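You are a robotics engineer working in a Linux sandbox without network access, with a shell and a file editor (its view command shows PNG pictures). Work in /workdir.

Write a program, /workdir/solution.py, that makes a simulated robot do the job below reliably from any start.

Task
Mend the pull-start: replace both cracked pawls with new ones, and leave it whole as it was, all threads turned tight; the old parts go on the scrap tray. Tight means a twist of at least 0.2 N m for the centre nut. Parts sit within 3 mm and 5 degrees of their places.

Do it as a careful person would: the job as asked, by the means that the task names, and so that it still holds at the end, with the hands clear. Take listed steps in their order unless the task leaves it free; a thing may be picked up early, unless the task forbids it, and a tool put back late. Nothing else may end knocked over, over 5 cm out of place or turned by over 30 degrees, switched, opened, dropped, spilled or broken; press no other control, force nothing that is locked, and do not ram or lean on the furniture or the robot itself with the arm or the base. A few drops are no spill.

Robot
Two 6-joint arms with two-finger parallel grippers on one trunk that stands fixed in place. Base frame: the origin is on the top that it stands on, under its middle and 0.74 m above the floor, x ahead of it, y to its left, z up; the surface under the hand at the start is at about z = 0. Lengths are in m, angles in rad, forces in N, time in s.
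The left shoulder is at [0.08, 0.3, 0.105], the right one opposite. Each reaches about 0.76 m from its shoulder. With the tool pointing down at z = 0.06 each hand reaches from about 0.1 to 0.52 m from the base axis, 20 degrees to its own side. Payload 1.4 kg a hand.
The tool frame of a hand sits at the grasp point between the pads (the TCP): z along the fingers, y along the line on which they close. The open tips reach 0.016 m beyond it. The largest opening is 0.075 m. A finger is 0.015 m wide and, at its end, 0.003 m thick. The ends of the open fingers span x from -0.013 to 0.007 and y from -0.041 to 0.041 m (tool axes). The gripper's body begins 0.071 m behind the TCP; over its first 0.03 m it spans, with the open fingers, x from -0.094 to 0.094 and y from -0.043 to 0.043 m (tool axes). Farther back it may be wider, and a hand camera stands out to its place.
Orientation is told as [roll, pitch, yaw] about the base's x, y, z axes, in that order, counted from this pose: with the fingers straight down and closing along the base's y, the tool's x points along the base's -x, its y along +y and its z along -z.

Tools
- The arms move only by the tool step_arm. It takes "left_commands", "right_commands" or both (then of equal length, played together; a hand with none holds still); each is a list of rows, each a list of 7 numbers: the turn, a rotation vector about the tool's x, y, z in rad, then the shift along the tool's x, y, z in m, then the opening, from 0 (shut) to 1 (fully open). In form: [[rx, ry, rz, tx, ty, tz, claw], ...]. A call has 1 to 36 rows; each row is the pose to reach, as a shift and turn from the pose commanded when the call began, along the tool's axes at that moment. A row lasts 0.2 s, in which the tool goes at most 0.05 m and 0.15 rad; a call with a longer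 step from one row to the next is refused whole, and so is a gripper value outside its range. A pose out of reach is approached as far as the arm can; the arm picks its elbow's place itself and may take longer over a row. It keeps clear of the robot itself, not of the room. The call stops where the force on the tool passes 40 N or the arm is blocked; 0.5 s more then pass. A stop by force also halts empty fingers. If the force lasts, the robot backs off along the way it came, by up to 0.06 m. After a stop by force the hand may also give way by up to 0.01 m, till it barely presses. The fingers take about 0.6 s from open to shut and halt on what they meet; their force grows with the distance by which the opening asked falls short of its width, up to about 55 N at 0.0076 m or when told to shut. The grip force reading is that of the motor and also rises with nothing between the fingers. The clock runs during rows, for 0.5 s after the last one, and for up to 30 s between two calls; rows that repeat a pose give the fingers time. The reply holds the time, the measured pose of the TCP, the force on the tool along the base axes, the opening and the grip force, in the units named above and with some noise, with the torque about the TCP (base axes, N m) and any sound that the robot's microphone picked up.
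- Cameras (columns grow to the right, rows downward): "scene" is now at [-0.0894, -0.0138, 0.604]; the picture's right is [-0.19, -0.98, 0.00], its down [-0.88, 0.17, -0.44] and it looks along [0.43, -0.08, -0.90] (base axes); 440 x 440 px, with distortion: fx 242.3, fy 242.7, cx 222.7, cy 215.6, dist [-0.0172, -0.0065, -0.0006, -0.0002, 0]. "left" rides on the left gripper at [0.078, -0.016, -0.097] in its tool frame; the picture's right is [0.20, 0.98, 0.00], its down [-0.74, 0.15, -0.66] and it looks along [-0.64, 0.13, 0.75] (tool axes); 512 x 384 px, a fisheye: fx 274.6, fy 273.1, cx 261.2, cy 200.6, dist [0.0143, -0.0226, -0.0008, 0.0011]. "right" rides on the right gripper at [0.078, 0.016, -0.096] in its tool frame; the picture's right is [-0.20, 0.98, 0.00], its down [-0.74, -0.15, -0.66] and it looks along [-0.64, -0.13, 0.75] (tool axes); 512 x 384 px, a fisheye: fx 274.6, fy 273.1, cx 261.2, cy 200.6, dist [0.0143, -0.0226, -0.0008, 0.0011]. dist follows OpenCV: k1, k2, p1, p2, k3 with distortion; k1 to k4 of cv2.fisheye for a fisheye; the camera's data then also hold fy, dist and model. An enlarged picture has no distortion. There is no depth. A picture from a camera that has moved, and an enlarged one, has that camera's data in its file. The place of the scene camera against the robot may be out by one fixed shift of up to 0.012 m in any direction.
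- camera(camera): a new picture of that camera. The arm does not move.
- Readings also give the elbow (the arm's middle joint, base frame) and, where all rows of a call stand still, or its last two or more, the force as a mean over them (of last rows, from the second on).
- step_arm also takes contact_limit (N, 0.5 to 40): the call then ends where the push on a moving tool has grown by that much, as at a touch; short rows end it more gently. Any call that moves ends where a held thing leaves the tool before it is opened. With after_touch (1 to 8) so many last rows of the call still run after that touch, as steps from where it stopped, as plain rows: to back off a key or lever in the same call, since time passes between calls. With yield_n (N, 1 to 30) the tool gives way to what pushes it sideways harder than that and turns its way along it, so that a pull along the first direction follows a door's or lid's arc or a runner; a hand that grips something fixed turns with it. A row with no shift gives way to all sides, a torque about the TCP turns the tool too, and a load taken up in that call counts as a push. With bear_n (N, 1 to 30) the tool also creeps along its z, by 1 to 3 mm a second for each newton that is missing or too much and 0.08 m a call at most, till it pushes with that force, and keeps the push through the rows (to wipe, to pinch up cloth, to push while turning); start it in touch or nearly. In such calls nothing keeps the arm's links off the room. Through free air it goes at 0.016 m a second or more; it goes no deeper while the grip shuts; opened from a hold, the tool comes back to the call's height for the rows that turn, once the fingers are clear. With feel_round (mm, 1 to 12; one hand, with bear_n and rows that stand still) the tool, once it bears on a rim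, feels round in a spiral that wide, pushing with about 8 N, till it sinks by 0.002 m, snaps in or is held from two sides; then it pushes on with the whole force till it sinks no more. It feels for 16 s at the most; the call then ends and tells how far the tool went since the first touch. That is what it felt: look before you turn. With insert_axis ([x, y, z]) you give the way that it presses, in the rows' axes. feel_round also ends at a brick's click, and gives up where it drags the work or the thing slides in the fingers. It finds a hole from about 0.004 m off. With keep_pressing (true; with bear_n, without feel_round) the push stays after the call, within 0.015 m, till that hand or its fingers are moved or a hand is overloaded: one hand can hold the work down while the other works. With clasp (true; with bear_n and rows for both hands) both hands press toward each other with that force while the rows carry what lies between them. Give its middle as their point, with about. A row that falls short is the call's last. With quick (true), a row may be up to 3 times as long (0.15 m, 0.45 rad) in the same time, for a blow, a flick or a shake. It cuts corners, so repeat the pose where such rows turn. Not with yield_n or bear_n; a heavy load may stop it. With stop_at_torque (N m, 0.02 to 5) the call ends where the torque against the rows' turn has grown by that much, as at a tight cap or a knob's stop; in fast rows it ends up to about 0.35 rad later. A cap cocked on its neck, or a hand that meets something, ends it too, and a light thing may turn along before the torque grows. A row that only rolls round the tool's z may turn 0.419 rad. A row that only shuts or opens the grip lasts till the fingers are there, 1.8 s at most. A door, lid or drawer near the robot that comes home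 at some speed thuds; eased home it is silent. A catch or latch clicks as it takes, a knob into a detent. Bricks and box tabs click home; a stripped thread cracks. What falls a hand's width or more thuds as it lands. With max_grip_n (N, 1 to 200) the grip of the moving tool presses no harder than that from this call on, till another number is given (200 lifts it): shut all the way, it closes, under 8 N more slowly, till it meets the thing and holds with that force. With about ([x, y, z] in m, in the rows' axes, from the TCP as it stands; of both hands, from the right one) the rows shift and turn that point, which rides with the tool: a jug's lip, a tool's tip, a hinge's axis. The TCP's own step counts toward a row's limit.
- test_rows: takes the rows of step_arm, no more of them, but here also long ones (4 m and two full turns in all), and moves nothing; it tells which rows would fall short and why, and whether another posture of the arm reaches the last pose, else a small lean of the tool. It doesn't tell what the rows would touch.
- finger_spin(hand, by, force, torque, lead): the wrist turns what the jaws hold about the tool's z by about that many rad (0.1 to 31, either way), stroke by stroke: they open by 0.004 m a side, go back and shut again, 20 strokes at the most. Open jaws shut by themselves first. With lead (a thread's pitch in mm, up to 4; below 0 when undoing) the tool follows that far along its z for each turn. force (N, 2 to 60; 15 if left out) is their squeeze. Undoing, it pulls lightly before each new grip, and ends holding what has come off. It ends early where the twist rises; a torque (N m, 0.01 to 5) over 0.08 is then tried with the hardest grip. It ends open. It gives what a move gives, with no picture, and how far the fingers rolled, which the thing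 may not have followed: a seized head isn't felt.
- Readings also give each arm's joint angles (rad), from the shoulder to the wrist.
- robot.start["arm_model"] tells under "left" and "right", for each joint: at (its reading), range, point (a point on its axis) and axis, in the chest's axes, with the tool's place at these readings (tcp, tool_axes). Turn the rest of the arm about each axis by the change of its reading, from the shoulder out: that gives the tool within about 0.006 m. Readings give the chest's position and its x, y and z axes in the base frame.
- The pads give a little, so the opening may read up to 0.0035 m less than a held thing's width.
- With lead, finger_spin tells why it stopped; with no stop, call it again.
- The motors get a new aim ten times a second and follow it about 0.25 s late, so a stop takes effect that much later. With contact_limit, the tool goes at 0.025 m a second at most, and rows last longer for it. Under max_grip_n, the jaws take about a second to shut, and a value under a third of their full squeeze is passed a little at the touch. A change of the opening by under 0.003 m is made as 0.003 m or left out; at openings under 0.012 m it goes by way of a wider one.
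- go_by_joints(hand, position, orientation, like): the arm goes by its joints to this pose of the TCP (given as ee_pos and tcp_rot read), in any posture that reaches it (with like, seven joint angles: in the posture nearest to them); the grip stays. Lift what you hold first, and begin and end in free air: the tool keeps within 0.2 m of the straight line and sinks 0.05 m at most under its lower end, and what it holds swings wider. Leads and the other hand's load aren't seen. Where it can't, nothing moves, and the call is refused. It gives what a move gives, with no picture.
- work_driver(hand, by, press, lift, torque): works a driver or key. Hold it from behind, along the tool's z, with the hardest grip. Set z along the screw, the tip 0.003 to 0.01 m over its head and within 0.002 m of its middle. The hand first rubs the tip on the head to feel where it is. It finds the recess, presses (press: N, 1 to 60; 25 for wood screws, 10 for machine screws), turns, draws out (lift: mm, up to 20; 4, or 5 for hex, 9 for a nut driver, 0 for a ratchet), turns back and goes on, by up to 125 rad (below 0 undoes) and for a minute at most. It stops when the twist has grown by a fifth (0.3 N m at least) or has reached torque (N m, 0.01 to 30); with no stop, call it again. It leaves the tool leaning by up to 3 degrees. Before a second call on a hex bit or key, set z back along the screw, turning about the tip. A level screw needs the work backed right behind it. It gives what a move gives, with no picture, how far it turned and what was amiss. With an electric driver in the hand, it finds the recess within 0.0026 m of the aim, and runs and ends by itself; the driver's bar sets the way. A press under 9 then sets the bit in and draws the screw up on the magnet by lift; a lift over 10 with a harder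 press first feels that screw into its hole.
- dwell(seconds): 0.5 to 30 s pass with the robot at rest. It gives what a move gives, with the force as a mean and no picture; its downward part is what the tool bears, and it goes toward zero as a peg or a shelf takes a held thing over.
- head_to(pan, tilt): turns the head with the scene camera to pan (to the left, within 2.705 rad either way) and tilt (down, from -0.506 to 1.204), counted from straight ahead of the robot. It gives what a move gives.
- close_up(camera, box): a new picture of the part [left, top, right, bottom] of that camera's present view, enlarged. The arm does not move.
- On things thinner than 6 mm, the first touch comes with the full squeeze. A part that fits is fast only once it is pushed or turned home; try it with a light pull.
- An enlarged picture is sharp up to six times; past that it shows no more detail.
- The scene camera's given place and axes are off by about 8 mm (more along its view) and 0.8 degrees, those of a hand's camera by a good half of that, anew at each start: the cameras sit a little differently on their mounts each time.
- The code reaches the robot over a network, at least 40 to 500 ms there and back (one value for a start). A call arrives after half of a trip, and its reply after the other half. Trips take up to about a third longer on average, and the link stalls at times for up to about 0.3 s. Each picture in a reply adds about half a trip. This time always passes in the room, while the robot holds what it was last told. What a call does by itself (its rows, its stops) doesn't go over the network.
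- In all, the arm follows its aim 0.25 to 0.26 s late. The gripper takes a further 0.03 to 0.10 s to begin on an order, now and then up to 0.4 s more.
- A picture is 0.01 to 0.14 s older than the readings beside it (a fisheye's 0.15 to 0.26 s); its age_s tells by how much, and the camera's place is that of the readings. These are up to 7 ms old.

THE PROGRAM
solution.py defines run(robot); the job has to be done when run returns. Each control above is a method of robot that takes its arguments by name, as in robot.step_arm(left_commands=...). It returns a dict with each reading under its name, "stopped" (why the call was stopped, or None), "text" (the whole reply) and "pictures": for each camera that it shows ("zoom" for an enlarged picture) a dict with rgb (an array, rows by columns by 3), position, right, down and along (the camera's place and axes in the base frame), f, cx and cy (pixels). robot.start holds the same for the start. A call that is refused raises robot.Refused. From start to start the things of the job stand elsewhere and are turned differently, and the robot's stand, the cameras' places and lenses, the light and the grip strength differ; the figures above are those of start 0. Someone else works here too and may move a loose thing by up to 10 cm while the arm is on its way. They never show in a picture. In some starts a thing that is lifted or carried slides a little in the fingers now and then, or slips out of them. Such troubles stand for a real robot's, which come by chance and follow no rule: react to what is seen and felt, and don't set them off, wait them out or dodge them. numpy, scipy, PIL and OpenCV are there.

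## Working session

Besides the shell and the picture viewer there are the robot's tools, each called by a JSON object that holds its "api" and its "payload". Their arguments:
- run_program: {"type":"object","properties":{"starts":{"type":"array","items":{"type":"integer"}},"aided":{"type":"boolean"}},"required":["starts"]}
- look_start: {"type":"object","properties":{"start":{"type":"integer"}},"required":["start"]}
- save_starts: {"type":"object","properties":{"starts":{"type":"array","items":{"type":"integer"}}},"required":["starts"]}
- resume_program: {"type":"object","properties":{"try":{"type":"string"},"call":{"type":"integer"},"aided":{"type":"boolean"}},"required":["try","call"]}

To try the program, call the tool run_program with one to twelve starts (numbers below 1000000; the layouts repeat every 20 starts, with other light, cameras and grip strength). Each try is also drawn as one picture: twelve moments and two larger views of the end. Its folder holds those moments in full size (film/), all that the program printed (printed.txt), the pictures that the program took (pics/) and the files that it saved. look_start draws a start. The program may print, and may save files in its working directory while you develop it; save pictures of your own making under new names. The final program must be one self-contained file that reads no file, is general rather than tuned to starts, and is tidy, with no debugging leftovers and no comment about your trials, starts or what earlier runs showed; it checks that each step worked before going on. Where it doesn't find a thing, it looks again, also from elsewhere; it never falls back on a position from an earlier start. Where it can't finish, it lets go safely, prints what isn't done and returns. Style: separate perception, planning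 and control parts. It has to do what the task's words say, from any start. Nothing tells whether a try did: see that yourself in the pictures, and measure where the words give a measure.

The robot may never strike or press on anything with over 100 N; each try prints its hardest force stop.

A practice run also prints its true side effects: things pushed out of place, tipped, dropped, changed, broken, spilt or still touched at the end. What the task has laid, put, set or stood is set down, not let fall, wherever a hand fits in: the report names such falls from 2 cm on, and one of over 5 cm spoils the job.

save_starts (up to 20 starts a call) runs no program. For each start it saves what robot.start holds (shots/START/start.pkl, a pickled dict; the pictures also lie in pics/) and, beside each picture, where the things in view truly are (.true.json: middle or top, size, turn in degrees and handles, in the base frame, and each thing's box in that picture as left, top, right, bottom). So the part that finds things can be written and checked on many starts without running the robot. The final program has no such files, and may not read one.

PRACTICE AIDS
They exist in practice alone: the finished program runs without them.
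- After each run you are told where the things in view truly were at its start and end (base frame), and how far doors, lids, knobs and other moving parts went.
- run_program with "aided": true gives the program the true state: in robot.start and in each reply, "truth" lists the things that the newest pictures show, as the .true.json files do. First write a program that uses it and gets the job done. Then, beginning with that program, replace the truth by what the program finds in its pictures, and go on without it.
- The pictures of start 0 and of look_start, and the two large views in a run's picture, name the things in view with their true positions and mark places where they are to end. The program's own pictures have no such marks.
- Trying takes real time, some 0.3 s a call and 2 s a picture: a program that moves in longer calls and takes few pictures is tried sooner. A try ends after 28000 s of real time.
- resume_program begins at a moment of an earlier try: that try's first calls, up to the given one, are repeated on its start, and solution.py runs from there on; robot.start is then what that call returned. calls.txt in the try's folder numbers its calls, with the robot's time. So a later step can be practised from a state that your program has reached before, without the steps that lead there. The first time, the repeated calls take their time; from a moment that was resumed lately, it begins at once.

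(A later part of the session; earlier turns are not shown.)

```bash
cd /workdir && for s in 2 15 5; do echo "--- $s"; sed -n '1,/STEP 12/p' runs/009_start$s/notes.txt | grep  '^==\|^leg\|LOST\|HIND\|TEXT\|^enter\|^seated\|^held\|REFUSED\|pull' | cut -c1-110; done; grep -c . runs/009_start15/notes.txt; sed -n '/STEP 12/,$p' runs/009_start15/notes.txt | grep -v 'tighten\|home' | cut -c1-140 | tail -42
```

```text
--- 2
== STEP 0 find the parts call 0 t 0 12:34:08
== STEP 1 undo the centre nut call 28 t 22.3 12:36:55
   pull 0.3 [-1.6 -0.3 -5.2]
   pull 0.3 [-2.   0.5 -6.4]
   pull 2.6 [ 0.6 -0.9 -1.6]
== STEP 2 set the nut aside call 103 t 171.5 12:42:59
== STEP 3 take the washer off call 109 t 183.1 12:43:27
leg washer left 0.24 True [  0.   0. -45.] [  0.   307.03 363.63  11.  ]
== STEP 4 take the retainer off call 122 t 207.9 12:44:17
leg retainer left 0.27 True [  0.   0. -45.] [  0.   231.97 378.31  11.  ]
== STEP 5 scrap the first cracked pawl call 135 t 233.1 12:45:04
leg cracked pawl right 0.16 True [ 31.26  -0.   177.27] [179.4  354.76 -58.49  14.42]
== STEP 6 scrap the second cracked pawl call 168 t 291.8 12:46:39
leg cracked pawl left 0.13 True [ 31.26  -0.   177.27] [ 89.85 356.3  -60.93  11.85]
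== STEP 7 fit the first new pawl call 185 t 325.7 12:47:32
leg new pawl left 0.26 True [0. 0. 0.] [ 75.79 284.88 170.07  41.  ]
LOST new pawl
leg new pawl left 0.19 True [  0. -10.   0.] [ 75.79 284.88 170.07  41.  ]
held new pawl 2 [ 0.2  -0.05 -0.38  0.21 -0.19  0.13] 0.91
enter new pawl -0.6 [ 0.23  0.02 -0.1   0.76  0.47  4.29] [-0.6 -0.4  0.7]
seated new pawl 1.5 [-0.3  -0.14  0.04 -0.31  0.99  0.01] [-0.1 -0.8  1.4]
== STEP 8 fit the second new pawl call 215 t 378.6 12:48:45
leg new pawl left 0.17 True [ 0. 10.  0.] [-104.24  228.59  142.38   41.  ]
held new pawl 2 [ 0.34 -0.37 -0.11 -0.61 -0.12 -0.19] 1.0
enter new pawl 0.3 [ 0.02  0.04  0.12 -1.65  0.69  5.05] [-1.5  2.  -0.6]
seated new pawl 2.0 [ 0.01  0.04  0.08 -0.71  0.35  0.38] [-1.   0.4  1.2]
== STEP 9 fit the retainer call 235 t 419.1 12:49:45
leg retainer left 0.28 True [  0.   0. -45.] [  0.71 256.52 156.35  53.  ]
held retainer 2 [ 0.57 -0.09 -0.   -0.62  0.01  1.29] 0.9
enter retainer -0.1 [-0.06 -0.13 -0.05 -0.69  0.67 22.91] [-1.4  0.7 -1.6]
seated retainer 2.1 [-0.03  0.01 -0.04  0.24 -0.06  0.6 ] [ 1.8 -1.6  1.9]
== STEP 10 fit the washer call 254 t 454.8 12:50:44
leg washer left 0.24 True [  0.   0. -45.] [  0.77 256.53 156.74  65.  ]
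held washer 2 [ 0.53 -1.    0.    3.23 -0.07 -3.64] 0.99
held washer 2 [ 0.03  0.23  0.   -0.11  0.04  0.  ] 0.99
enter washer -1.2 [-0.02 -0.24 -0.21  0.58  0.6   9.85] [ 2.7 -1.9  1.1]
seated washer 1.1 [ 0.06  0.26 -0.26  0.42  0.78 -0.4 ] [-0.4 -0.1  1.8]
== STEP 11 start the nut call 275 t 491.1 12:51:49
leg nut left 0.23 True [  0. -10.   0.] [  0.82 256.94 156.44  79.5 ]
held nut 2 [-0.01 -1.94 -0.    2.31  0.18 -1.92] 0.94
enter nut 1.7 [ 0.14 -0.02 -0.24  0.75  0.52 -1.87] [ 2.  -0.4  1.4]
leg nut left 0.24 True [ -3.93  -9.48 -44.88] [  0.77 256.69 156.55  79.5 ]
held nut 2 [ 0.29 -0.72 -0.    2.54  0.04 -2.98] 1.0
enter nut 2.7 [-0.12 -0.02 -0.15 -0.23  0.51 -0.74] [ 0.3 -0.3  2.5]
== STEP 12 tighten the nut call 315 t 556.1 12:53:45
--- 15
== STEP 0 find the parts call 0 t 0 12:30:25
== STEP 1 undo the centre nut call 10 t 5.5 12:30:49
   pull 0.3 [-0.7  0.  -4.9]
   pull 0.3 [-0.2 -0.7 -5.4]
   pull 0.5 [-0.9 -0.2 -6.8]
   pull 3.1 [ 0.1  0.8 -2.4]
== STEP 2 set the nut aside call 86 t 139.7 12:37:33
== STEP 3 take the washer off call 92 t 149.8 12:38:01
leg washer left 0.26 True [ 0.  0. 45.] [  0.   266.91 315.48  11.  ]
== STEP 4 take the retainer off call 105 t 172.2 12:38:49
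leg retainer left 0.29 True [  0.   0. -45.] [ 60.   341.9  330.56  11.  ]
== STEP 5 scrap the first cracked pawl call 118 t 195.6 12:39:40
leg cracked pawl left 0.22 True [  0. -10.   0.] [-27.4  313.05 -87.22  14.56]
== STEP 6 scrap the second cracked pawl call 136 t 225.2 12:40:47
leg cracked pawl left 0.16 True [ 31.26  -0.   177.27] [ 107.53  355.97 -105.64   15.05]
== STEP 7 fit the first new pawl call 154 t 251.7 12:41:41
leg new pawl left 0.15 True [ 0. 10.  0.] [ 80.86 304.67 124.45  41.  ]
held new pawl 2 [ 0.05 -0.84  0.13 -0.38 -0.12  0.16] 0.98
enter new pawl -0.2 [ 0.1  -0.03 -0.3  -1.75 -0.05  4.55] [2.8 0.  0.3]
seated new pawl 2.3 [-0.14 -0.15 -0.09 -0.75  0.42  0.68] [ 1.3 -0.5  1.2]
== STEP 8 fit the second new pawl call 177 t 293.8 12:43:14
leg new pawl left 0.28 True [0. 0. 0.] [-99.1  250.39  91.74  41.  ]
held new pawl 2 [-0.16 -0.25 -0.56 -0.2  -0.06  0.57] 0.92
enter new pawl 0.7 [ 0.17 -0.16 -0.2  -0.28  0.63  5.7 ] [ 0.1 -0.1 -0.6]
seated new pawl 2.2 [ 0.17 -0.01 -0.04 -0.47  0.33  0.69] [-1.7  1.8  1. ]
== STEP 9 fit the retainer call 196 t 325.9 12:44:13
leg retainer left 0.3 True [  0.   0. -45.] [  5.9  277.15 107.33  53.  ]
held retainer 4 [ 0.34  1.04 -0.03 -0.89  0.25  1.68] 0.86
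enter retainer -0.5 [-0.06  0.03  0.15  0.55 -0.28 22.47] [-0.7  1.5 -0.4]
seated retainer 2.0 [-0.03  0.15  0.02  0.55 -0.2   0.52] [ 1.3 -1.1  1.4]
== STEP 10 fit the washer call 217 t 361.2 12:45:18
leg washer left 0.26 True [  0.   0. -45.] [  5.92 277.59 107.96  65.  ]
held washer 2 [ 0.29 -0.7   0.    0.32  0.03 -1.37] 1.0
enter washer 1.5 [-0.03  0.08  0.02  0.43  0.13 12.49] [-0.1  0.   0.1]
seated washer 1.3 [-0.03 -0.07 -0.02 -0.23  0.45 -0.22] [-0.3  0.8  2. ]
== STEP 11 start the nut call 236 t 391.6 12:46:10
leg nut left 0.23 True [ -3.93  -9.48 -44.88] [  5.96 278.21 108.33  79.5 ]
held nut 2 [-0.07 -1.93 -0.    1.45  0.13 -0.45] 0.98
enter nut 2.2 [ 0.03 -0.08 -0.2  -0.17  0.13 -1.24] [ 0.7 -1.4  2. ]
== STEP 12 tighten the nut call 254 t 418.6 12:46:59
--- 5
== STEP 0 find the parts call 0 t 0 12:30:26
== STEP 1 undo the centre nut call 13 t 5.4 12:30:53
   pull 0.4 [-1.1  1.2 -5.2]
   pull -0.0 [-1.6  0.6 -5.4]
   pull 0.3 [-1.5  1.4 -5.9]
   pull 4.3 [-0.4  0.3 -1.8]
== STEP 2 set the nut aside call 96 t 139.9 12:37:48
== STEP 3 take the washer off call 102 t 149.0 12:38:13
leg washer left 0.27 True [ 0.  0. 45.] [  0.   317.26 264.8   11.  ]
== STEP 4 take the retainer off call 115 t 169.7 12:38:57
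leg retainer left 0.29 True [  0.   0. -45.] [  0.   242.16 279.28  11.  ]
== STEP 5 scrap the first cracked pawl call 141 t 220.6 12:41:07
leg cracked pawl right 0.15 True [ 31.26  -0.   177.27] [ -89.86  376.13 -125.23   14.37]
== STEP 6 scrap the second cracked pawl call 180 t 270.9 12:42:57
leg cracked pawl right 0.2 True [  0. -10.   0.] [ -44.77  374.81 -176.18   14.12]
== STEP 7 fit the first new pawl call 197 t 295.3 12:43:54
leg new pawl right 0.2 False [  0.   0. 180.] [150.   199.53 -66.02  11.  ]
leg new pawl right 0.2 True [  0. -10.   0.] [ 79.64 296.51  66.8   41.  ]
held new pawl 2 [-0.07 -0.32  0.34 -0.25  0.06  0.12] 0.97
enter new pawl 3.3 [ 0.13  0.18 -0.05  1.7   0.15  8.15] [0.2 1.  1.5]
held new pawl 2 [-0.02  0.08 -0.08  0.05 -0.04 -0.13] 0.96
enter new pawl 2.3 [ 0.15 -0.09  0.07  0.15 -0.57  7.36] [-0.3 -2.9 -0.1]
seated new pawl 1.3 [-0.01 -0.28  0.09 -1.17 -0.81 -0.05] [-3.7 -5.  -2.1]
== STEP 8 fit the second new pawl call 235 t 355.6 12:45:44
leg new pawl left 0.14 True [  0. -10.   0.] [-100.34  241.56   35.48   41.  ]
held new pawl 2 [ 0.08 -0.1  -0.19  0.18 -0.07 -0.4 ] 0.84
enter new pawl 1.9 [ 0.05  0.14 -0.07  0.89  0.47  6.89] [ 0.2 -0.8  0.4]
seated new pawl 1.5 [-0.04 -0.04  0.14 -0.78  0.09  0.15] [ 0.2  0.6 -0.7]
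== STEP 9 fit the retainer call 257 t 392.2 12:46:43
leg retainer left 0.29 True [  0.   0. -45.] [  4.76 268.96  51.77  53.  ]
held retainer 4 [ 0.17  0.03 -0.02 -1.45  0.06  2.13] 0.82
enter retainer 1.2 [-0.01 -0.05  0.07  0.12 -0.46 24.19] [-0.5  0.  -1.5]
seated retainer 2.1 [ 0.06 -0.26 -0.02  0.08  0.15  0.59] [ 0.3 -0.2  0.8]
== STEP 10 fit the washer call 277 t 422.9 12:47:41
leg washer left 0.27 True [ 0.  0. 45.] [  4.96 269.55  51.91  65.  ]
held washer 2 [ 0.   -0.41  0.    0.44 -0.05 -0.73] 1.0
held washer 2 [ 0.17  0.07  0.   -0.1   0.09  0.04] 1.0
enter washer 0.7 [-0.22 -0.01  0.05 -0.48  0.09 11.71] [-0.1  0.2 -0.3]
seated washer 1.5 [-0.05 -0.04 -0.17 -0.3  -0.45  0.02] [ 0.8 -0.8  0.4]
== STEP 11 start the nut call 302 t 457.2 12:48:42
leg nut left 0.23 True [ -3.93  -9.48 -44.88] [  4.73 268.85  51.2   79.5 ]
LOST nut
leg nut left 0.21 True [ 0.  0. 45.] [  4.73 268.85  51.2   79.5 ]
held nut 2 [ 0.04 -2.41  0.   -0.54 -0.06 -1.59] 0.97
enter nut 3.1 [-0.04 -0.11  0.02  0.49  0.55 -0.36] [-1.1 -0.1  2.2]
== STEP 12 tighten the nut call 328 t 492.1 12:49:39
410
rim left 1.3 185 0.89 [ 0.4  -0.01  0.1  -0.53  0.71 -0.19]
   nut at [ 0.48 -0.25 -0.48 -0.87 71.34] 0.95 housing [18.05 -6.55 15.88]
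TEXT 410 stopped in row 25 (left hand): the torque grew by the amount asked; the commanded pose is now the measured one []
stroke -1 0.1 False roll -14 F [ 0.3  0.2 -0.1] M [ 0.02 -0.01 -0.05] 26.0 stopped in row 25 (left hand): the torque grew by the amount aske
rim left 11.1 124 0.57 [ 0.12  0.27  0.16 11.28  5.7  -0.65]
LOST 0
rim left 11.0 194 0.89 [-0.09 -0.23 -0.22  0.38 -0.49  0.15]
   nut at [-0.18 -0.49 -1.09  0.34 71.88] 1.0 housing [110.77   1.66  25.05]
rim left 1.3 171 0.81 [ 0.05 -0.16 -0.03  0.55 -0.18  0.29]
   nut at [-0.23 -0.51 -1.18  0.46 71.61] 1.0 housing [110.77   1.66  25.05]
TEXT 438 stopped in row 11 (left hand): the torque grew by the amount asked; the commanded pose is now the measured one []
stroke -1 0.1 False roll 60 F [ 1.1 -0.6  0. ] M [-0.02 -0.05 -0.1 ] 26.0 stopped in row 11 (left hand): the torque grew by the amount asked
rim left 11.1 143 0.69 [-0.04  0.25  0.83  7.56 -5.56 -0.27]
   nut at [-0.13 -0.42 -0.92  0.58 72.21] 1.0 housing [111.6   -2.16  33.9 ]
rim left 1.4 125 0.59 [-0.11  0.49 -0.   -0.44 -0.1  -0.6 ]
LOST 0
rim left 11.0 154 0.73 [ 0.62 -0.17  0.34  1.01  1.01 -0.1 ]
   nut at [ 0.35 -0.44 -1.21 -0.55 71.65] 0.98 housing [44.46 -2.13 33.79]
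rim left 1.3 178 0.87 [ 0.09  0.03 -0.06 -0.14  0.14  0.29]
   nut at [ 0.38 -0.46 -0.87 -0.5  71.31] 0.89 housing [44.46 -2.13 33.79]
TEXT 468 stopped in row 5 (left hand): the torque grew by the amount asked; the commanded pose is now the measured one []
stroke -1 0.1 False roll 102 F [ 1.1 -1.5  0.4] M [ 0.03 -0.03 -0.06] 26.0 stopped in row 5 (left hand): the torque grew by the amount asked
rim left 12.1 124 0.6 [-0.1   0.42 -2.42 -0.25 -8.87 -0.72]
   nut at [ 0.3  -0.43 -0.76 -0.79 71.98] 0.88 housing [ 42.03 -10.66  36.  ]
stroke -1 0.1 True roll -114 F [ 0.  -1.9 -0.1] M [-0.12 -0.04  0.13] 26.4 None
rim left 12.1 145 0.69 [  0.02   0.46 -10.21  -0.09   1.97  -0.22]
   nut at [ 0.39 -0.24 -0.81 -0.83 72.01] 0.96 housing [31.82 -8.81 35.41]
TEXT 496 stopped in row 27 (left hand): the torque grew by the amount asked; the commanded pose is now the measured one []
stroke -1 0.1 False roll -30 F [-0.6  1.2  0.1] M [-0.07 -0.04 -0.07] 25.7 stopped in row 27 (left hand): the torque grew by the amount aske
rim left 11.1 120 0.56 [ 0.03  0.28 -0.24  9.33 10.63 -0.91]
LOST 0
rim left 11.1 155 0.72 [-0.   -0.17 -0.07  1.09 -0.21  0.4 ]
   nut at [ 0.57  0.14  0.33 -1.27 71.78] 1.0 housing [-8.57  3.45 42.43]
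rim left 1.3 165 0.8 [-0.02 -0.15  0.01 -0.31 -0.37  0.15]
   nut at [ 0.58  0.07  0.24 -1.1  71.5 ] 0.99 housing [-8.57  3.45 42.43]
TEXT 525 stopped in row 3 (left hand): the torque grew by the amount asked; the commanded pose is now the measured one []
stroke -1 0.1 False roll 105 F [ 0.6 -0.9  0.5] M [ 0.02 -0.13 -0.05] 27.0 stopped in row 3 (left hand): the torque grew by the amount asked
rim left 10.9 126 0.61 [ -0.17   0.48  -0.7   -0.58 -10.73  -0.65]
   nut at [ 0.49  0.12  0.57 -1.37 72.46] 1.0 housing [-9.27 -6.85 44.4 ]
rim left 1.5 121 0.59 [ 0.14  0.45 -0.01 -1.06 -0.27 -0.34]
LOST 0
== END call 546 t 954.1 13:12:29
```

```bash
cd /workdir && wc -l src/*.py && cat src/10_geometry.py src/20_view.py
```

```text
  123 src/10_geometry.py
  219 src/20_view.py
  206 src/25_outlines.py
  138 src/30_bench.py
  280 src/40_arm.py
  253 src/50_eyes.py
  170 src/60_planner.py
  274 src/70_handler.py
  124 src/80_nut.py
   94 src/90_job.py
 1881 total
"""Replace the two cracked pawls of a pull-start and put it together again.

Perception  fits outlines of the known parts to the pictures.  The housing's green rim is the
            reference that ties the head camera and both (inexact) arms to one frame.
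Control     moves the soft arms in that frame, making up for their friction.
Planning    picks arms, grips and places, and runs the steps of the job, checking each of them.

Poses are 4 x 4 matrices in metres; a twist is a rotation vector followed by a shift.
"""
from collections import namedtuple
from itertools import islice

import cv2
import numpy as np
from scipy import ndimage, signal
from scipy.spatial.transform import Rotation

MM = 0.001
DEG = np.pi / 180
UP = np.array([0.0, 0.0, 1.0])


class Trouble(Exception):
    """A step of the job could not be done."""


class Hindered(Trouble):
    """Something went wrong that another try may get over."""


class Lost(Trouble):
    """A thing is not where it was last seen."""

    def __init__(self, thing):
        super().__init__("a thing is not to be seen")
        self.thing = thing


# ---------------------------------------------------------------------------------------------
# Geometry
# ---------------------------------------------------------------------------------------------

def pose_of(rotation=np.eye(3), position=(0, 0, 0)):
    pose = np.eye(4)
    pose[:3, :3] = rotation
    pose[:3, 3] = position
    return pose


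def shift(x=0.0, y=0.0, z=0.0):
    return pose_of(position=(x, y, z))


def turn(vector):
    return pose_of(cv2.Rodrigues(np.array(vector, float))[0])


def flat(x, y, z, yaw=0.0):
    """The pose of a thing that lies level."""
    return shift(x, y, z) @ turn(UP * yaw)


def raised(pose, height):
    return shift(z=height) @ pose


def levelled(pose, point):
    """The pose with its tilt taken out, turning about a point of the thing."""
    return flat(*carry(pose, point), yaw_of(pose)) @ shift(*-np.asarray(point))


def inverse(pose):
    return pose_of(pose[:3, :3].T, -pose[:3, :3].T @ pose[:3, 3])


def carry(pose, points):
    return np.asarray(points) @ pose[:3, :3].T + pose[:3, 3]


def from_twist(twist):
    return shift(*twist[3:]) @ turn(twist[:3])


def to_twist(pose):
    return np.r_[Rotation.from_matrix(pose[:3, :3]).as_rotvec(), pose[:3, 3]]


def blend(start, end, share):
    return start @ from_twist(share * to_twist(inverse(start) @ end))


def yaw_of(pose):
    return np.arctan2(pose[1, 0], pose[0, 0])


def tilt_of(pose):
    return np.arccos(np.clip(pose[2, 2], -1, 1))


def wrap(angle):
    return (angle + np.pi) % (2 * np.pi) - np.pi


def unit(vectors):
    return vectors / (np.linalg.norm(vectors, axis=-1, keepdims=True) + 1e-12)


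def apart(first, second):
    """The level distance between two poses."""
    return np.linalg.norm(first[:2, 3] - second[:2, 3])


def spread(angles, lengths):
    """Standard deviations of a twist, from degrees and millimetres."""
    return np.r_[np.ones(3) * angles * DEG, np.ones(3) * lengths * MM]


def square_up(matrix):
    left, _, right = np.linalg.svd(matrix)
    return left @ right


POINTING_DOWN = pose_of(np.diag([-1.0, 1.0, -1.0]))


# ---------------------------------------------------------------------------------------------
# Perception: pictures, and outlines fitted to them
# ---------------------------------------------------------------------------------------------

SHADES = {
    "green": lambda r, g, b: g - b,
    "brass": lambda r, g, b: np.min([g - b, 3 * r - 2 * g - b, 2.5 * g - r - 1.5 * b], 0).clip(0),
    "red": lambda r, g, b: r - g,
    "ruddy": lambda r, g, b: 150 * (r - g) / (r + g + 20),
    "brown": lambda r, g, b: 2 * np.minimum(r - g, g - b).clip(0),
    "light": lambda r, g, b: (r + g + b) / 3,
}


class View:
    """One picture with its lens, and the best known pose of its camera."""

    def __init__(self, picture):
        self.rgb = np.asarray(picture["rgb"], np.float32)
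        self.size = np.array(self.rgb.shape[1::-1])
        self.focal = np.array([picture["f"], picture.get("fy", picture["f"])])
        self.centre = np.array([picture["cx"], picture["cy"]]) - 0.5
        self.model = picture.get("model")
        self.dist = np.array(picture.get("dist", np.zeros(5)), float)
        axes = np.array([picture["right"], picture["down"], picture["along"]]).T
        self.told_pose = pose_of(square_up(axes), picture["position"])
        self.pose = self.told_pose
        self._shades = {"colour": self.rgb}

    def shade(self, name):
        if name not in self._shades:
            self._shades[name] = SHADES[name](*np.moveaxis(self.rgb, -1, 0))
        return self._shades[name]

    def _bend(self, angle):
        return 1 + sum(k * angle ** (2 * n + 2) for n, k in enumerate(self.dist[:4]))

    def lens(self, points):
        """Pixels of points that are given in the camera's axes."""
        if self.model == "fisheye":
            off_axis = np.hypot(points[..., 0], points[..., 1]) + 1e-12
            angle = np.arctan2(off_axis, points[..., 2])
            plane = points[..., :2] * (angle * self._bend(angle) / off_axis)[..., None]
        else:
            plane = points[..., :2] / np.maximum(points[..., 2:], MM)
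            if self.model == "radial":
                k1, k2, p1, p2, k3 = self.dist
                x, y = plane[..., 0], plane[..., 1]
                r2 = x * x + y * y
                gain = 1 + r2 * (k1 + r2 * (k2 + r2 * k3))
                plane = np.stack([x * gain + 2 * p1 * x * y + p2 * (r2 + 2 * x * x),
                                  y * gain + p1 * (r2 + 2 * y * y) + 2 * p2 * x * y], -1)
        return plane * self.focal + self.centre

    def pixels(self, points, pose=np.eye(4)):
        return self.lens(carry(inverse(self.pose) @ pose, points))

    def rays(self, pixels):
        plane = (np.asarray(pixels, float) - self.centre) / self.focal
        if self.model == "fisheye":
            radius = np.linalg.norm(plane, axis=-1, keepdims=True) + 1e-12
            angle = radius
            for _ in range(8):
                angle = radius / self._bend(angle)
            rays = np.concatenate([plane * np.sin(angle) / radius, np.cos(angle)], -1)
        else:
            rays = np.concatenate([plane, np.ones_like(plane[..., :1])], -1)
            for _ in range(5):
                rays[..., :2] += plane - (self.lens(rays) - self.centre) / self.focal
        return unit(rays) @ self.pose[:3, :3].T

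    def on_level(self, pixels, height):
        """The points at the given height that these pixels show."""
        rays = self.rays(pixels)
        eye = self.pose[:3, 3]
        return eye + rays * (height - eye[2]) / np.minimum(rays[..., 2:], -0.02)

    def shows(self, pixels, margin=4):
        return np.all((pixels > margin) & (pixels < self.size - 1 - margin), axis=-1)

    def pixels_per_mm(self, pose):
        return self.focal[0] * MM / np.linalg.norm(pose[:3, 3] - self.pose[:3, 3])


def sample(image, pixels):
    grid = pixels.reshape(-1, pixels.shape[-2], 2).astype(np.float32)
    values = cv2.remap(image, grid[..., 0], grid[..., 1], cv2.INTER_LINEAR,
                       borderMode=cv2.BORDER_REPLICATE)
    return values.reshape(pixels.shape[:-1] + image.shape[2:])


# Points on a thing's edges, in its own axes.  Going outward the shade falls (sense 1), rises
# (sense -1) or changes either way (sense 0).
Edges = namedtuple("Edges", "points outward tangent sense")
Fit = namedtuple("Fit", "pose information support count")


def join(*edges):
    return Edges(*(np.concatenate(field) for field in zip(*edges)))


def only(edges, chosen):
    return Edges(*(field[chosen] for field in edges))


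def arc(radius, height, angles, centre=(0, 0), sense=1):
    outward = np.stack([np.cos(angles), np.sin(angles), 0 * angles], -1)
    return Edges(np.r_[centre, height] + radius * outward, outward, np.cross(UP, outward),
                 np.full(len(angles), sense))


def line(start, end, outward, count, sense=1):
    start, end = np.array(start, float), np.array(end, float)
    shares = (np.arange(count)[:, None] + 0.5) / count
    return Edges(start + shares * (end - start), np.tile(unit(np.array(outward, float)), (count, 1)),
                 np.tile(unit(end - start), (count, 1)), np.full(count, sense))


def facing(edges, eye):
    """How far the wall under each edge point is turned to the eye, from -1 to 1."""
    return np.sum(unit(eye - edges.points) * edges.outward, -1)


def drawn(view, edges, pose):
    """The pixels of the edges, and their outward directions in the picture."""
    pixels = view.pixels(edges.points, pose)
    along = unit(view.pixels(edges.points + 1e-4 * edges.tangent, pose) - pixels)
    out = view.pixels(edges.points + 1e-4 * edges.outward, pose) - pixels
    normals = np.stack([along[:, 1], -along[:, 0]], -1)
    return pixels, normals * np.where(np.sum(normals * out, -1) < 0, -1, 1)[:, None]


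def signed(slopes, sense):
    """Edge strength from the slopes of a shade (or of all three colours) going outward."""
    if slopes.ndim == 3:
        return np.linalg.norm(slopes, axis=-1) / np.sqrt(3)
    return np.where(sense[:, None] == 0, np.abs(slopes), -slopes * sense[:, None])


def find_edges(image, pixels, normals, sense, reach):
    """For each pixel, the offset along its normal to the best edge, and that edge's strength."""
    step = 0.5
    offsets = np.arange(-reach - 3, reach + 3.01, step)
    lines = pixels[:, None] + offsets[None, :, None] * normals[:, None]
    sideways = np.stack([-normals[:, 1], normals[:, 0]], -1)[:, None]
    profiles = sum(sample(image, lines + k * sideways) for k in (-1, 0, 1)) / 3
    slopes = ndimage.gaussian_filter1d(profiles, 1 / step, axis=1, order=1) / step
    strength, offsets = signed(slopes, sense)[:, 5:-5], offsets[5:-5]
    before, here, after = strength[:, :-2], strength[:, 1:-1], strength[:, 2:]
    peaks = np.where((here >= before) & (here >= after), here, 0)
    best = np.argmax(peaks / (1 + (offsets[1:-1] / reach) ** 2), axis=1)
    a, b, c = (field[np.arange(len(best)), best] for field in (before, peaks, after))
    fine = np.clip(0.5 * (a - c) / np.minimum(a - 2 * b + c, -1e-6), -1, 1)
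    return offsets[1:-1][best] + step * fine, b


class Outline:
    """What a kind of thing looks like: its edges as seen from an eye, and the shade they show in."""
    shade = "colour"
    faintest = 3.0

    def edges(self, eye):
        raise NotImplementedError

    def visible(self, view, pose, hidden=None):
        edges = self.edges(carry(inverse(pose), view.pose[:3, 3]))
        shown = view.shows(view.pixels(edges.points, pose))
        if hidden is not None:
            shown &= ~hidden(carry(pose, edges.points))
        return only(edges, shown)

    def slide(self, view, pose, reach, hidden=None):
        """Slides the outline over the picture by up to reach pixels: the best pose and its score."""
        edges = self.visible(view, pose, hidden)
        if len(edges.points) < 12:
            return pose, 0.0
        pixels, normals = drawn(view, edges, pose)
        step = max(1.0, reach / 14)
        steps = np.arange(-reach, reach + 0.1, step)
        moves = np.stack(np.meshgrid(steps, steps), -1).reshape(-1, 2)
        image = cv2.GaussianBlur(view.shade(self.shade), (0, 0), step)
        places = pixels[:, None] + moves[None]
        span = step * normals[:, None]
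        rise = sample(image, places + span) - sample(image, places - span)
        strength = signed(rise, edges.sense)
        scores = np.mean(strength / (np.abs(strength) + 4 * self.faintest), axis=0)
        middle = pixels.mean(0)
        before, after = view.rays(np.array([middle, middle + moves[np.argmax(scores)]]))
        distance = np.linalg.norm(carry(pose, edges.points).mean(0) - view.pose[:3, 3])
        return shift(*(distance * (after - before))) @ pose, scores.max()

    def fit(self, view, pose, doubt, reaches, expected=None, hidden=None, noise=0.6):
        """Refines a pose; doubt is how far it may be from the expected one, in the thing's axes."""
        expected = pose if expected is None else expected
        prior = np.diag(doubt ** -2.0)
        for reach in reaches:
            edges = self.visible(view, pose, hidden)
            if len(edges.points) < 12:
                return Fit(pose, prior * 0, 0.0, 0)
            pixels, normals = drawn(view, edges, pose)
            offsets, strength = find_edges(view.shade(self.shade), pixels, normals, edges.sense, reach)
            targets = pixels + offsets[:, None] * normals
            trust = np.clip(strength / self.faintest - 0.7, 0, 1)

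            def misses(trial):
                return np.sum((view.pixels(edges.points, trial) - targets) * normals, -1)

            for _ in range(4):
                miss = misses(pose)
                slopes = np.stack([misses(pose @ from_twist(nudge)) - miss
                                   for nudge in np.eye(6) * 1e-6], -1) / 1e-6
                weights = trust / (1 + (miss / (0.3 * reach)) ** 2) / max(noise, 0.2 * reach) ** 2
                information = slopes.T @ (weights[:, None] * slopes)
                pull = slopes.T @ (weights * miss) + prior @ to_twist(inverse(expected) @ pose)
                pose = pose @ from_twist(-np.linalg.solve(information + prior, pull))
        agree = (np.abs(misses(pose)) < 0.5 * reach) & (trust > 0.3)
        return Fit(pose, information, agree.mean(), int(agree.sum()))
```

```bash
cd /workdir && cat src/25_outlines.py src/30_bench.py
```

```text
# ---------------------------------------------------------------------------------------------
# Perception: the shapes of the things.  Heights of the housing count from the table.
# ---------------------------------------------------------------------------------------------

BOARD_TOP, REEL_TOP, PIN_TOP, STUD_TOP = 11 * MM, 41 * MM, 52 * MM, 82 * MM
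TIP = 16 * MM                      # how far the fingers reach beyond the tool point
FULL_OPENING = 75 * MM
TURN = np.arange(0, 360, 3) * DEG


class Rim(Outline):
    """The green rim of the housing with its three lugs."""
    shade = "green"
    height, inner, outer, reel = 34 * MM, 70.06 * MM, 76 * MM, 64 * MM

    def __init__(self):
        between_lugs = np.abs(wrap(3 * TURN)) > 45 * DEG
        outside, holes = [arc(self.outer, self.height, TURN[between_lugs])], []
        for number, angle in enumerate(np.array([0, 120, 240]) * DEG):
            way = np.array([np.cos(angle), np.sin(angle)])
            around = np.arange(-80, 81, 10) * DEG
            if number == 0:                    # the rope's guide stands out beyond this lug
                around = around[np.abs(around) > 65 * DEG]
            outside.append(arc(9.94 * MM, self.height, angle + around, 82.2 * MM * way))
            holes.append(arc(2.9 * MM, self.height, TURN[::8], 84.3 * MM * way, sense=-1))
        self.inside = arc(self.inner, 34.85 * MM, TURN, sense=-1)
        self.outside, self.holes = join(*outside), join(*holes)

    def edges(self, eye):
        edges = join(self.inside, only(self.outside, facing(self.outside, eye) < 0),
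                     only(self.holes, facing(self.holes, eye) > 0))
        sight = eye - edges.points
        over_reel = edges.points + sight * (REEL_TOP - edges.points[:, 2:]) / sight[:, 2:]
        return only(edges, np.linalg.norm(over_reel[:, :2], axis=1) > self.reel)


class Fingers(Outline):
    """The ends of the two dark fingers, in the tool's axes."""
    shade = "light"
    faintest = 2.0
    # Corners of one finger: x, y beyond its pad, z.
    far_edge = np.array([[-6.4, 0, 14.35], [-18.7, 0.07, 1.2], [-31.2, 0.9, -12.6]]) * MM
    back = np.array([[5.3, 2.87, 14.8], [5.2, 5.65, -0.3], [5.1, 7.5, -10.3]]) * MM
    point = np.array([[4.4, 0.9, 16], [4.4, 1.9, 16]]) * MM

    def __init__(self, opening):
        lines = []
        for side in (-1, 1):
            far, back, point = ((corners + [0, opening / 2, 0]) * [1, side, 1]
                                for corners in (self.far_edge, self.back, self.point))
            lines += [line(*far[:2], (0, -side, 0), 12, -1), line(*far[1:], (0, -side, 0), 8, -1),
                      line(*back[:2], (0, side, 0), 12, -1), line(*back[1:], (0, side, 0), 6, -1),
                      line(*point, UP, 8, -1)]
        self.lines = join(*lines)

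    def edges(self, eye):
        return self.lines


def behind_fingers(tool, opening, eye):
    """A test for points that the fingers may hide from the eye."""
    to_tool = inverse(tool)
    eye = carry(to_tool, eye)

    def hidden(points):
        points = carry(to_tool, points)
        x, y, z = np.moveaxis(points[:, None] + np.linspace(0.01, 0.7, 90)[:, None]
                              * (eye - points)[:, None], -1, 0)
        rise = TIP - z
        depth = np.abs(y) - opening / 2
        thickness = np.maximum(3.5 * MM + 0.19 * rise, 0.42 * rise - 2 * MM)
        inside = ((rise > -0.7 * MM) & (depth > -0.5 * MM) & (depth < thickness + 0.7 * MM)
                  & (x < 6.5 * MM + 0.07 * rise) & (x > -7.5 * MM - 0.95 * rise))
        body = (z < -55 * MM) & (x < 20 * MM)
        return (inside | body).any(1)
    return hidden


class Prism(Outline):
    """A low body with upright, bevelled walls, known by its silhouette and its tint.

    Sizes are given in millimetres.  The silhouette repeats after a turn of period.
    """

    def __init__(self, contour, foot, top, bevel, period, shade, tint, roughness=0.4, taper=0):
        self.contour, self.period, self.shade, self.tint = contour, period, shade, tint
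        self.insets = np.array([bevel + taper, taper, 0, bevel]) * MM
        self.levels = np.array([foot, foot + bevel, top - bevel, top]) * MM
        self.roughness = roughness
        self.radius = np.linalg.norm(contour.points, axis=1).max()
        self.middle = UP * self.levels.mean()

    def edges(self, eye):
        points, outward = self.contour.points, self.contour.outward
        towards = eye - points
        corner = np.argmin(np.outer(towards[:, 2], self.insets)
                           + np.outer(np.sum(towards * outward, -1), self.levels), axis=1)
        return self.contour._replace(points=points - self.insets[corner, None] * outward
                                     + self.levels[corner, None] * UP)

    def search(self, view, near, radius, hidden=None):
        """Likely level poses within radius of a pose and at its height, the best first."""
        step = max(0.7 * MM, radius / 100)
        plane = near[2, 3] + self.middle[2]
        cells = int((radius + self.radius) / step) + 2
        axis = np.arange(-cells, cells + 1) * step
        grid = np.stack(np.meshgrid(near[0, 3] + axis, near[1, 3] + axis, plane), -1)[:, :, 0]
        power = 2 if self.shade == "colour" else 1
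        field = self._slopes(view, grid, step) ** power
        turns = np.arange(-self.period / 2, self.period / 2, 10 * DEG) if self.period else [0]
        poses = [flat(*near[:3, 3], yaw_of(near) + angle) for angle in turns]
        scores = [signal.correlate(field, self._stencil(view, pose, step, power, hidden), "same", "fft").real
                  for pose in poses]
        inside = np.abs(axis) <= radius
        best = np.max(scores, 0) * inside * inside[:, None]
        highest = ndimage.maximum_filter(best, int(self.radius / step / 2) * 2 + 1)
        peaks = sorted(map(tuple, np.argwhere((best == highest) & (best > 0.15))), key=lambda peak: -best[peak])
        return [shift(axis[column], axis[row]) @ poses[np.argmax([score[row, column] for score in scores])]
                for row, column in peaks[:5]]

    def _slopes(self, view, grid, step):
        """The way in which the shade falls over a level grid, as complex numbers of up to unit size."""
        pixels = view.pixels(grid)
        blur = max(0.5, 0.5 * step / MM * view.pixels_per_mm(shift(*grid.mean((0, 1)))))
        shade = view.shade("light" if self.shade == "colour" else self.shade)
        image = sample(cv2.GaussianBlur(shade, (0, 0), blur), pixels)
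        field = -(cv2.Sobel(image, -1, 1, 0) + 1j * cv2.Sobel(image, -1, 0, 1)) / 8
        return field / (np.abs(field) + 0.7 * self.faintest) * view.shows(pixels)

    def _stencil(self, view, pose, step, power, hidden):
        """The silhouette's outward directions, laid out on such a grid."""
        edges = self.edges(carry(inverse(pose), view.pose[:3, 3]))
        if hidden is not None:
            edges = only(edges, ~hidden(carry(pose, edges.points)))
        places = view.on_level(view.pixels(edges.points, pose), pose[2, 3] + self.middle[2]) - pose[:3, 3]
        half = int(np.abs(places[:, :2]).max(initial=step) / step) + 1
        stencil = np.zeros((2 * half + 1,) * 2, complex)
        columns, rows = np.round(places[:, :2] / step).astype(int).T + half
        weights = edges.sense if power == 1 else np.ones(len(places))
        np.add.at(stencil, (rows, columns), weights * (edges.outward @ pose[:2, :3].T @ [1, 1j]) ** power)
        return stencil / max(np.abs(weights).sum(), 20)

    def match(self, view, pose, doubt, expected=None, hidden=None, first_reach=1.6):
        """A fit whose support is nil unless enough of the thing shows and its tint is right."""
        reaches = np.maximum(np.geomspace(max(first_reach, 2 * self.roughness), self.roughness, 5) * view.pixels_per_mm(pose),
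                             np.linspace(3, 1.5, 5))
        fit = self.fit(view, pose, doubt, reaches, expected, hidden)
        face = carry(fit.pose, 0.7 * self.contour.points + UP * self.levels[-1])
        face = face[view.shows(view.pixels(face)) & (True if hidden is None else ~hidden(face))]
        if fit.count < 0.25 * len(self.contour.points) or len(face) < 5:
            return fit._replace(support=0.0)
        r, g, b = np.median(sample(view.rgb, view.pixels(face)[None])[0], 0) + 1
        record("tint", shade=self.shade, rgb=(r, g, b), support=fit.support)  # DEV
        return fit if self.tint(g / r, b / r) else fit._replace(support=0.0)


class Pawl(Prism):
    """A pawl: its top face with the hole, and the foot of the walls that are turned to the eye."""

    def __init__(self, shade, tint, roughness):
        super().__init__(PAWL_CONTOUR, 0, 12, 0.85, 360 * DEG, shade, tint, roughness)
        self.hole = arc(2.75 * MM, 11.55 * MM, TURN[::5], PAWL_HOLE[:2], sense=-1)

    def edges(self, eye):
        silhouette = super().edges(eye)
        top = np.where(silhouette.points[:, 2:] > self.middle[2], silhouette.points,
                       self.contour.points + UP * self.levels[2])
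        foot = only(silhouette, facing(silhouette, eye) > 0.12)
        return join(silhouette._replace(points=top), foot._replace(sense=0 * foot.sense), self.hole)


def polygon(corners, spacing):
    """The straight edges through corners that run counterclockwise round a thing, in millimetres."""
    corners = np.c_[corners, np.zeros(len(corners))] * MM
    return join(*(line(start, end, np.cross(end - start, UP),
                       max(2, int(np.linalg.norm(end - start) / MM / spacing)))
                  for start, end in zip(corners, corners[1:])))


def disc(radius, sense=1):
    return arc(radius * MM, 0, TURN, sense=sense)


RIM = Rim()
PAWL_HOLE = np.array([-14 * MM, 0, 0])
PAWL_CONTOUR = join(arc(6.5 * MM, 0, np.arange(94, 270, 7.5) * DEG, PAWL_HOLE[:2]),
                    polygon([(-14, -6.5), (18.5, -6.5), (20.5, -3.5), (12.6, 6.5), (-14, 6.5)], 0.9))
TRAY_CONTOUR = polygon([(-53, -45), (53, -45), (60, -38), (60, 38), (53, 45), (-53, 45), (-60, 38),
                        (-60, -38), (-53, -45)], 3)

# A kind of thing: its outline, its width between the pads, the point that the fingertips go to,
# and the (radius, top) of a hub that stands out of it.
Kind = namedtuple("Kind", "name outline width grip hub", defaults=(None, None, None))
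NEW_PAWL = Kind("new pawl", Pawl("light", lambda g, b: g > 0.85 and b > 0.65, 0.4),
                13 * MM, np.array([0, 0, 4]) * MM)
OLD_PAWL = Kind("cracked pawl", Pawl("brown", lambda g, b: 0.5 < g < 0.9 and b < 0.65, 0.6),
                13 * MM, np.array([0, 0, 4]) * MM)
RETAINER = Kind("retainer", Prism(disc(32, 0), 1.2, 1.2, 0, 0, "colour", lambda g, b: g > 0.8 and b > 0.65, 0.6),
                24 * MM, np.array([0, 0, 4.5]) * MM, (12 * MM, 12 * MM))
WASHER = Kind("washer", Prism(disc(14), 0, 7, 0.8, 0, "red", lambda g, b: g < 0.6),
              28 * MM, np.array([0, 0, 1.5]) * MM)
NUT = Kind("nut", Prism(disc(14), 4, 14, 0.6, 0, "brass", lambda g, b: g > 0.62 and b < 0.7 * g, 0.8),
           28 * MM, np.array([0, 0, 3.5]) * MM)
TRAY = Kind("scrap tray", Prism(TRAY_CONTOUR, 3, 26, 1.5, 180 * DEG, "ruddy", lambda g, b: g < 0.6, 2, taper=3))


# ---------------------------------------------------------------------------------------------
# Perception: what is known about the bench
# ---------------------------------------------------------------------------------------------

TRAY_FLOOR = 2 * MM
PITCH = 1.25 * MM
# Where the parts sit, in the housing's axes.
PAWL_SEATS = [turn(UP * angle) @ flat(25 * MM, 0, REEL_TOP, 75 * DEG) @ shift(*-PAWL_HOLE)
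              for angle in (np.pi, 0)]
RETAINER_SEAT, WASHER_SEAT, NUT_SEAT = (shift(z=height * MM) for height in (53, 65, 72))
THREAD_START = shift(z=79.5 * MM)


class Housing:
    """Where the loose housing stands, and whether it may have been pushed since it was seen."""

    def __init__(self, pose):
        self.pose, self.touched = pose, False


class Thing:
    """A loose thing.  It lies on the bench or rides on a carrier: the housing, the tray or an arm."""

    def __init__(self, kind, local, carrier=None):
        self.kind, self.local, self.carrier = kind, local, carrier

    @property
    def pose(self):
        return self.local if self.carrier is None else self.carrier.pose @ self.local

    def settle(self, pose, carrier):
        self.local, self.carrier = pose if carrier is None else inverse(carrier.pose) @ pose, carrier

    def underside(self):
        """Points all over its foot, in its own axes."""
        contour = self.kind.outline.contour.points[::4]
        return np.vstack([contour * share for share in (1, 0.65, 0.3)])


def box(low_x, high_x, half_width):
    return np.array([(low_x, -half_width, 0), (high_x, -half_width, 0), (high_x, half_width, 0),
                     (low_x, half_width, 0)])


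def hand_points(opening):
    """Points on the underside of the fingers and of the hand's body, in the tool's axes."""
    rise, share, side = np.meshgrid(np.arange(0, 0.07, 0.004), np.linspace(0, 1, 7), (-1, 1))
    x = 5 * MM - share * (11.5 * MM + np.minimum(0.95 * rise, 0.05))
    thickness = np.maximum(3 * MM + 0.19 * rise, 0.42 * rise - 2 * MM) * (1 - 0.5 * share)
    fingers = [np.stack([x, side * (opening / 2 + depth), TIP - rise], -1) for depth in (0, thickness)]
    body = np.stack(np.meshgrid(np.linspace(-0.094, 0.094, 20), np.linspace(-0.043, 0.043, 9), -0.071), -1)
    return np.vstack([points.reshape(-1, 3) for points in fingers + [body]])


class Terrain:
    """The height of whatever stands on the table, as a map."""
    CELL, CORNER, SHAPE = 2 * MM, np.array([-0.2, -0.7]), (700, 500)

    def __init__(self, solids, margin):
        self.heights = np.zeros(self.SHAPE, np.float32)
        for corners, top, hollow in sorted(solids, key=lambda solid: solid[1]):
            cells = [self._cells(corners)]
            if hollow:
                cv2.polylines(self.heights, cells, True, float(top), 2)
            else:
                cv2.fillPoly(self.heights, cells, float(top))
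        size = 2 * round(margin / self.CELL) + 1
        self.heights = cv2.dilate(self.heights, cv2.getStructuringElement(cv2.MORPH_ELLIPSE, (size, size)))

    def _cells(self, points):
        return np.round((points[:, :2] - self.CORNER) / self.CELL).astype(np.int32)

    def under(self, points):
        columns, rows = np.clip(self._cells(points), 0, np.array(self.SHAPE[::-1]) - 1).T
        return self.heights[rows, columns]

    def clearance(self, points):
        return (points[:, 2] - self.under(points)).min()


class Bench:
    """The job board, laid out round the place where the housing was first seen, and the things on it."""
    BOARD = box(-0.12, 0.19, 0.36)

    def __init__(self, housing_pose):
        self.board = housing_pose
        self.housing = Housing(housing_pose)
        self.old_pawls = [Thing(OLD_PAWL, seat, self.housing) for seat in PAWL_SEATS]
        self.retainer = Thing(RETAINER, RETAINER_SEAT, self.housing)
        self.washer = Thing(WASHER, WASHER_SEAT, self.housing)
        self.nut = Thing(NUT, NUT_SEAT, self.housing)
        self.new_pawls, self.tray = [], None

    @property
    def things(self):
        tray = [self.tray] if self.tray else []
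        return self.old_pawls + self.new_pawls + [self.retainer, self.washer, self.nut] + tray

    def inside_board(self, point):
        """How far a point is inside the board's edge, and that edge's outward direction."""
        local = carry(inverse(self.board), point)[:2]
        depths = np.r_[local - self.BOARD[0, :2], self.BOARD[2, :2] - local]
        ways = np.vstack([-self.board[:3, :2].T, self.board[:3, :2].T])
        return depths.min(), ways[np.argmin(depths)]

    def floor(self, point):
        """The height of what a thing at this point lies on, and the carrier that this belongs to."""
        if apart(shift(*point), self.housing.pose) < Rim.inner:
            return REEL_TOP, self.housing
        if self.tray and np.all(np.abs(carry(inverse(self.tray.pose), point)[:2]) < TRAY_CONTOUR.points.max(0)[:2]):
            return self.tray.pose[2, 3] + TRAY_FLOOR, self.tray
        return BOARD_TOP * (self.inside_board(point)[0] > 0), None

    def terrain(self, margin, without=None):
        def post(pose, radius, top):
            return carry(pose, disc(radius / MM).points), top, False

        housing = self.housing.pose
        solids = [(carry(self.board, self.BOARD), BOARD_TOP, False),
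                  (carry(housing, box(0, 0.13, 0.045)), REEL_TOP, False),
                  post(housing, 0.094, REEL_TOP), post(housing, 9 * MM, 53 * MM), post(housing, 4 * MM, STUD_TOP)]
        solids += [post(housing @ seat @ shift(*PAWL_HOLE), 2 * MM, PIN_TOP) for seat in PAWL_SEATS]
        # The robot's mast and feet, the leaflet behind the board, and what may stand beside the board.
        solids += [post(np.eye(4), 0.05, 0.05), post(np.eye(4), 0.025, 0.6)]
        solids += [post(shift(0.06, y), 0.055, 0.3) for y in (-0.3, 0.3)]
        solids += [(carry(self.board, box(0.21 + depth, 0.5, 0.23)), 2.8 * depth + 0.03, False)
                   for depth in np.arange(0, 0.1, 0.01)]
        solids += [(carry(self.board @ shift(y=y), box(-0.12, 0.3, 0.1)), 0.15, False) for y in (-0.5, 0.5)]
        for thing in self.things:
            if thing is without:
                continue
            outline, pose = thing.kind.outline, thing.pose
            solids.append((carry(pose, outline.contour.points), pose[2, 3] + outline.levels[-1], thing is self.tray))
            if thing.kind.hub:
                solids.append(post(pose, thing.kind.hub[0], pose[2, 3] + thing.kind.hub[1]))
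        return Terrain(solids, margin)
```

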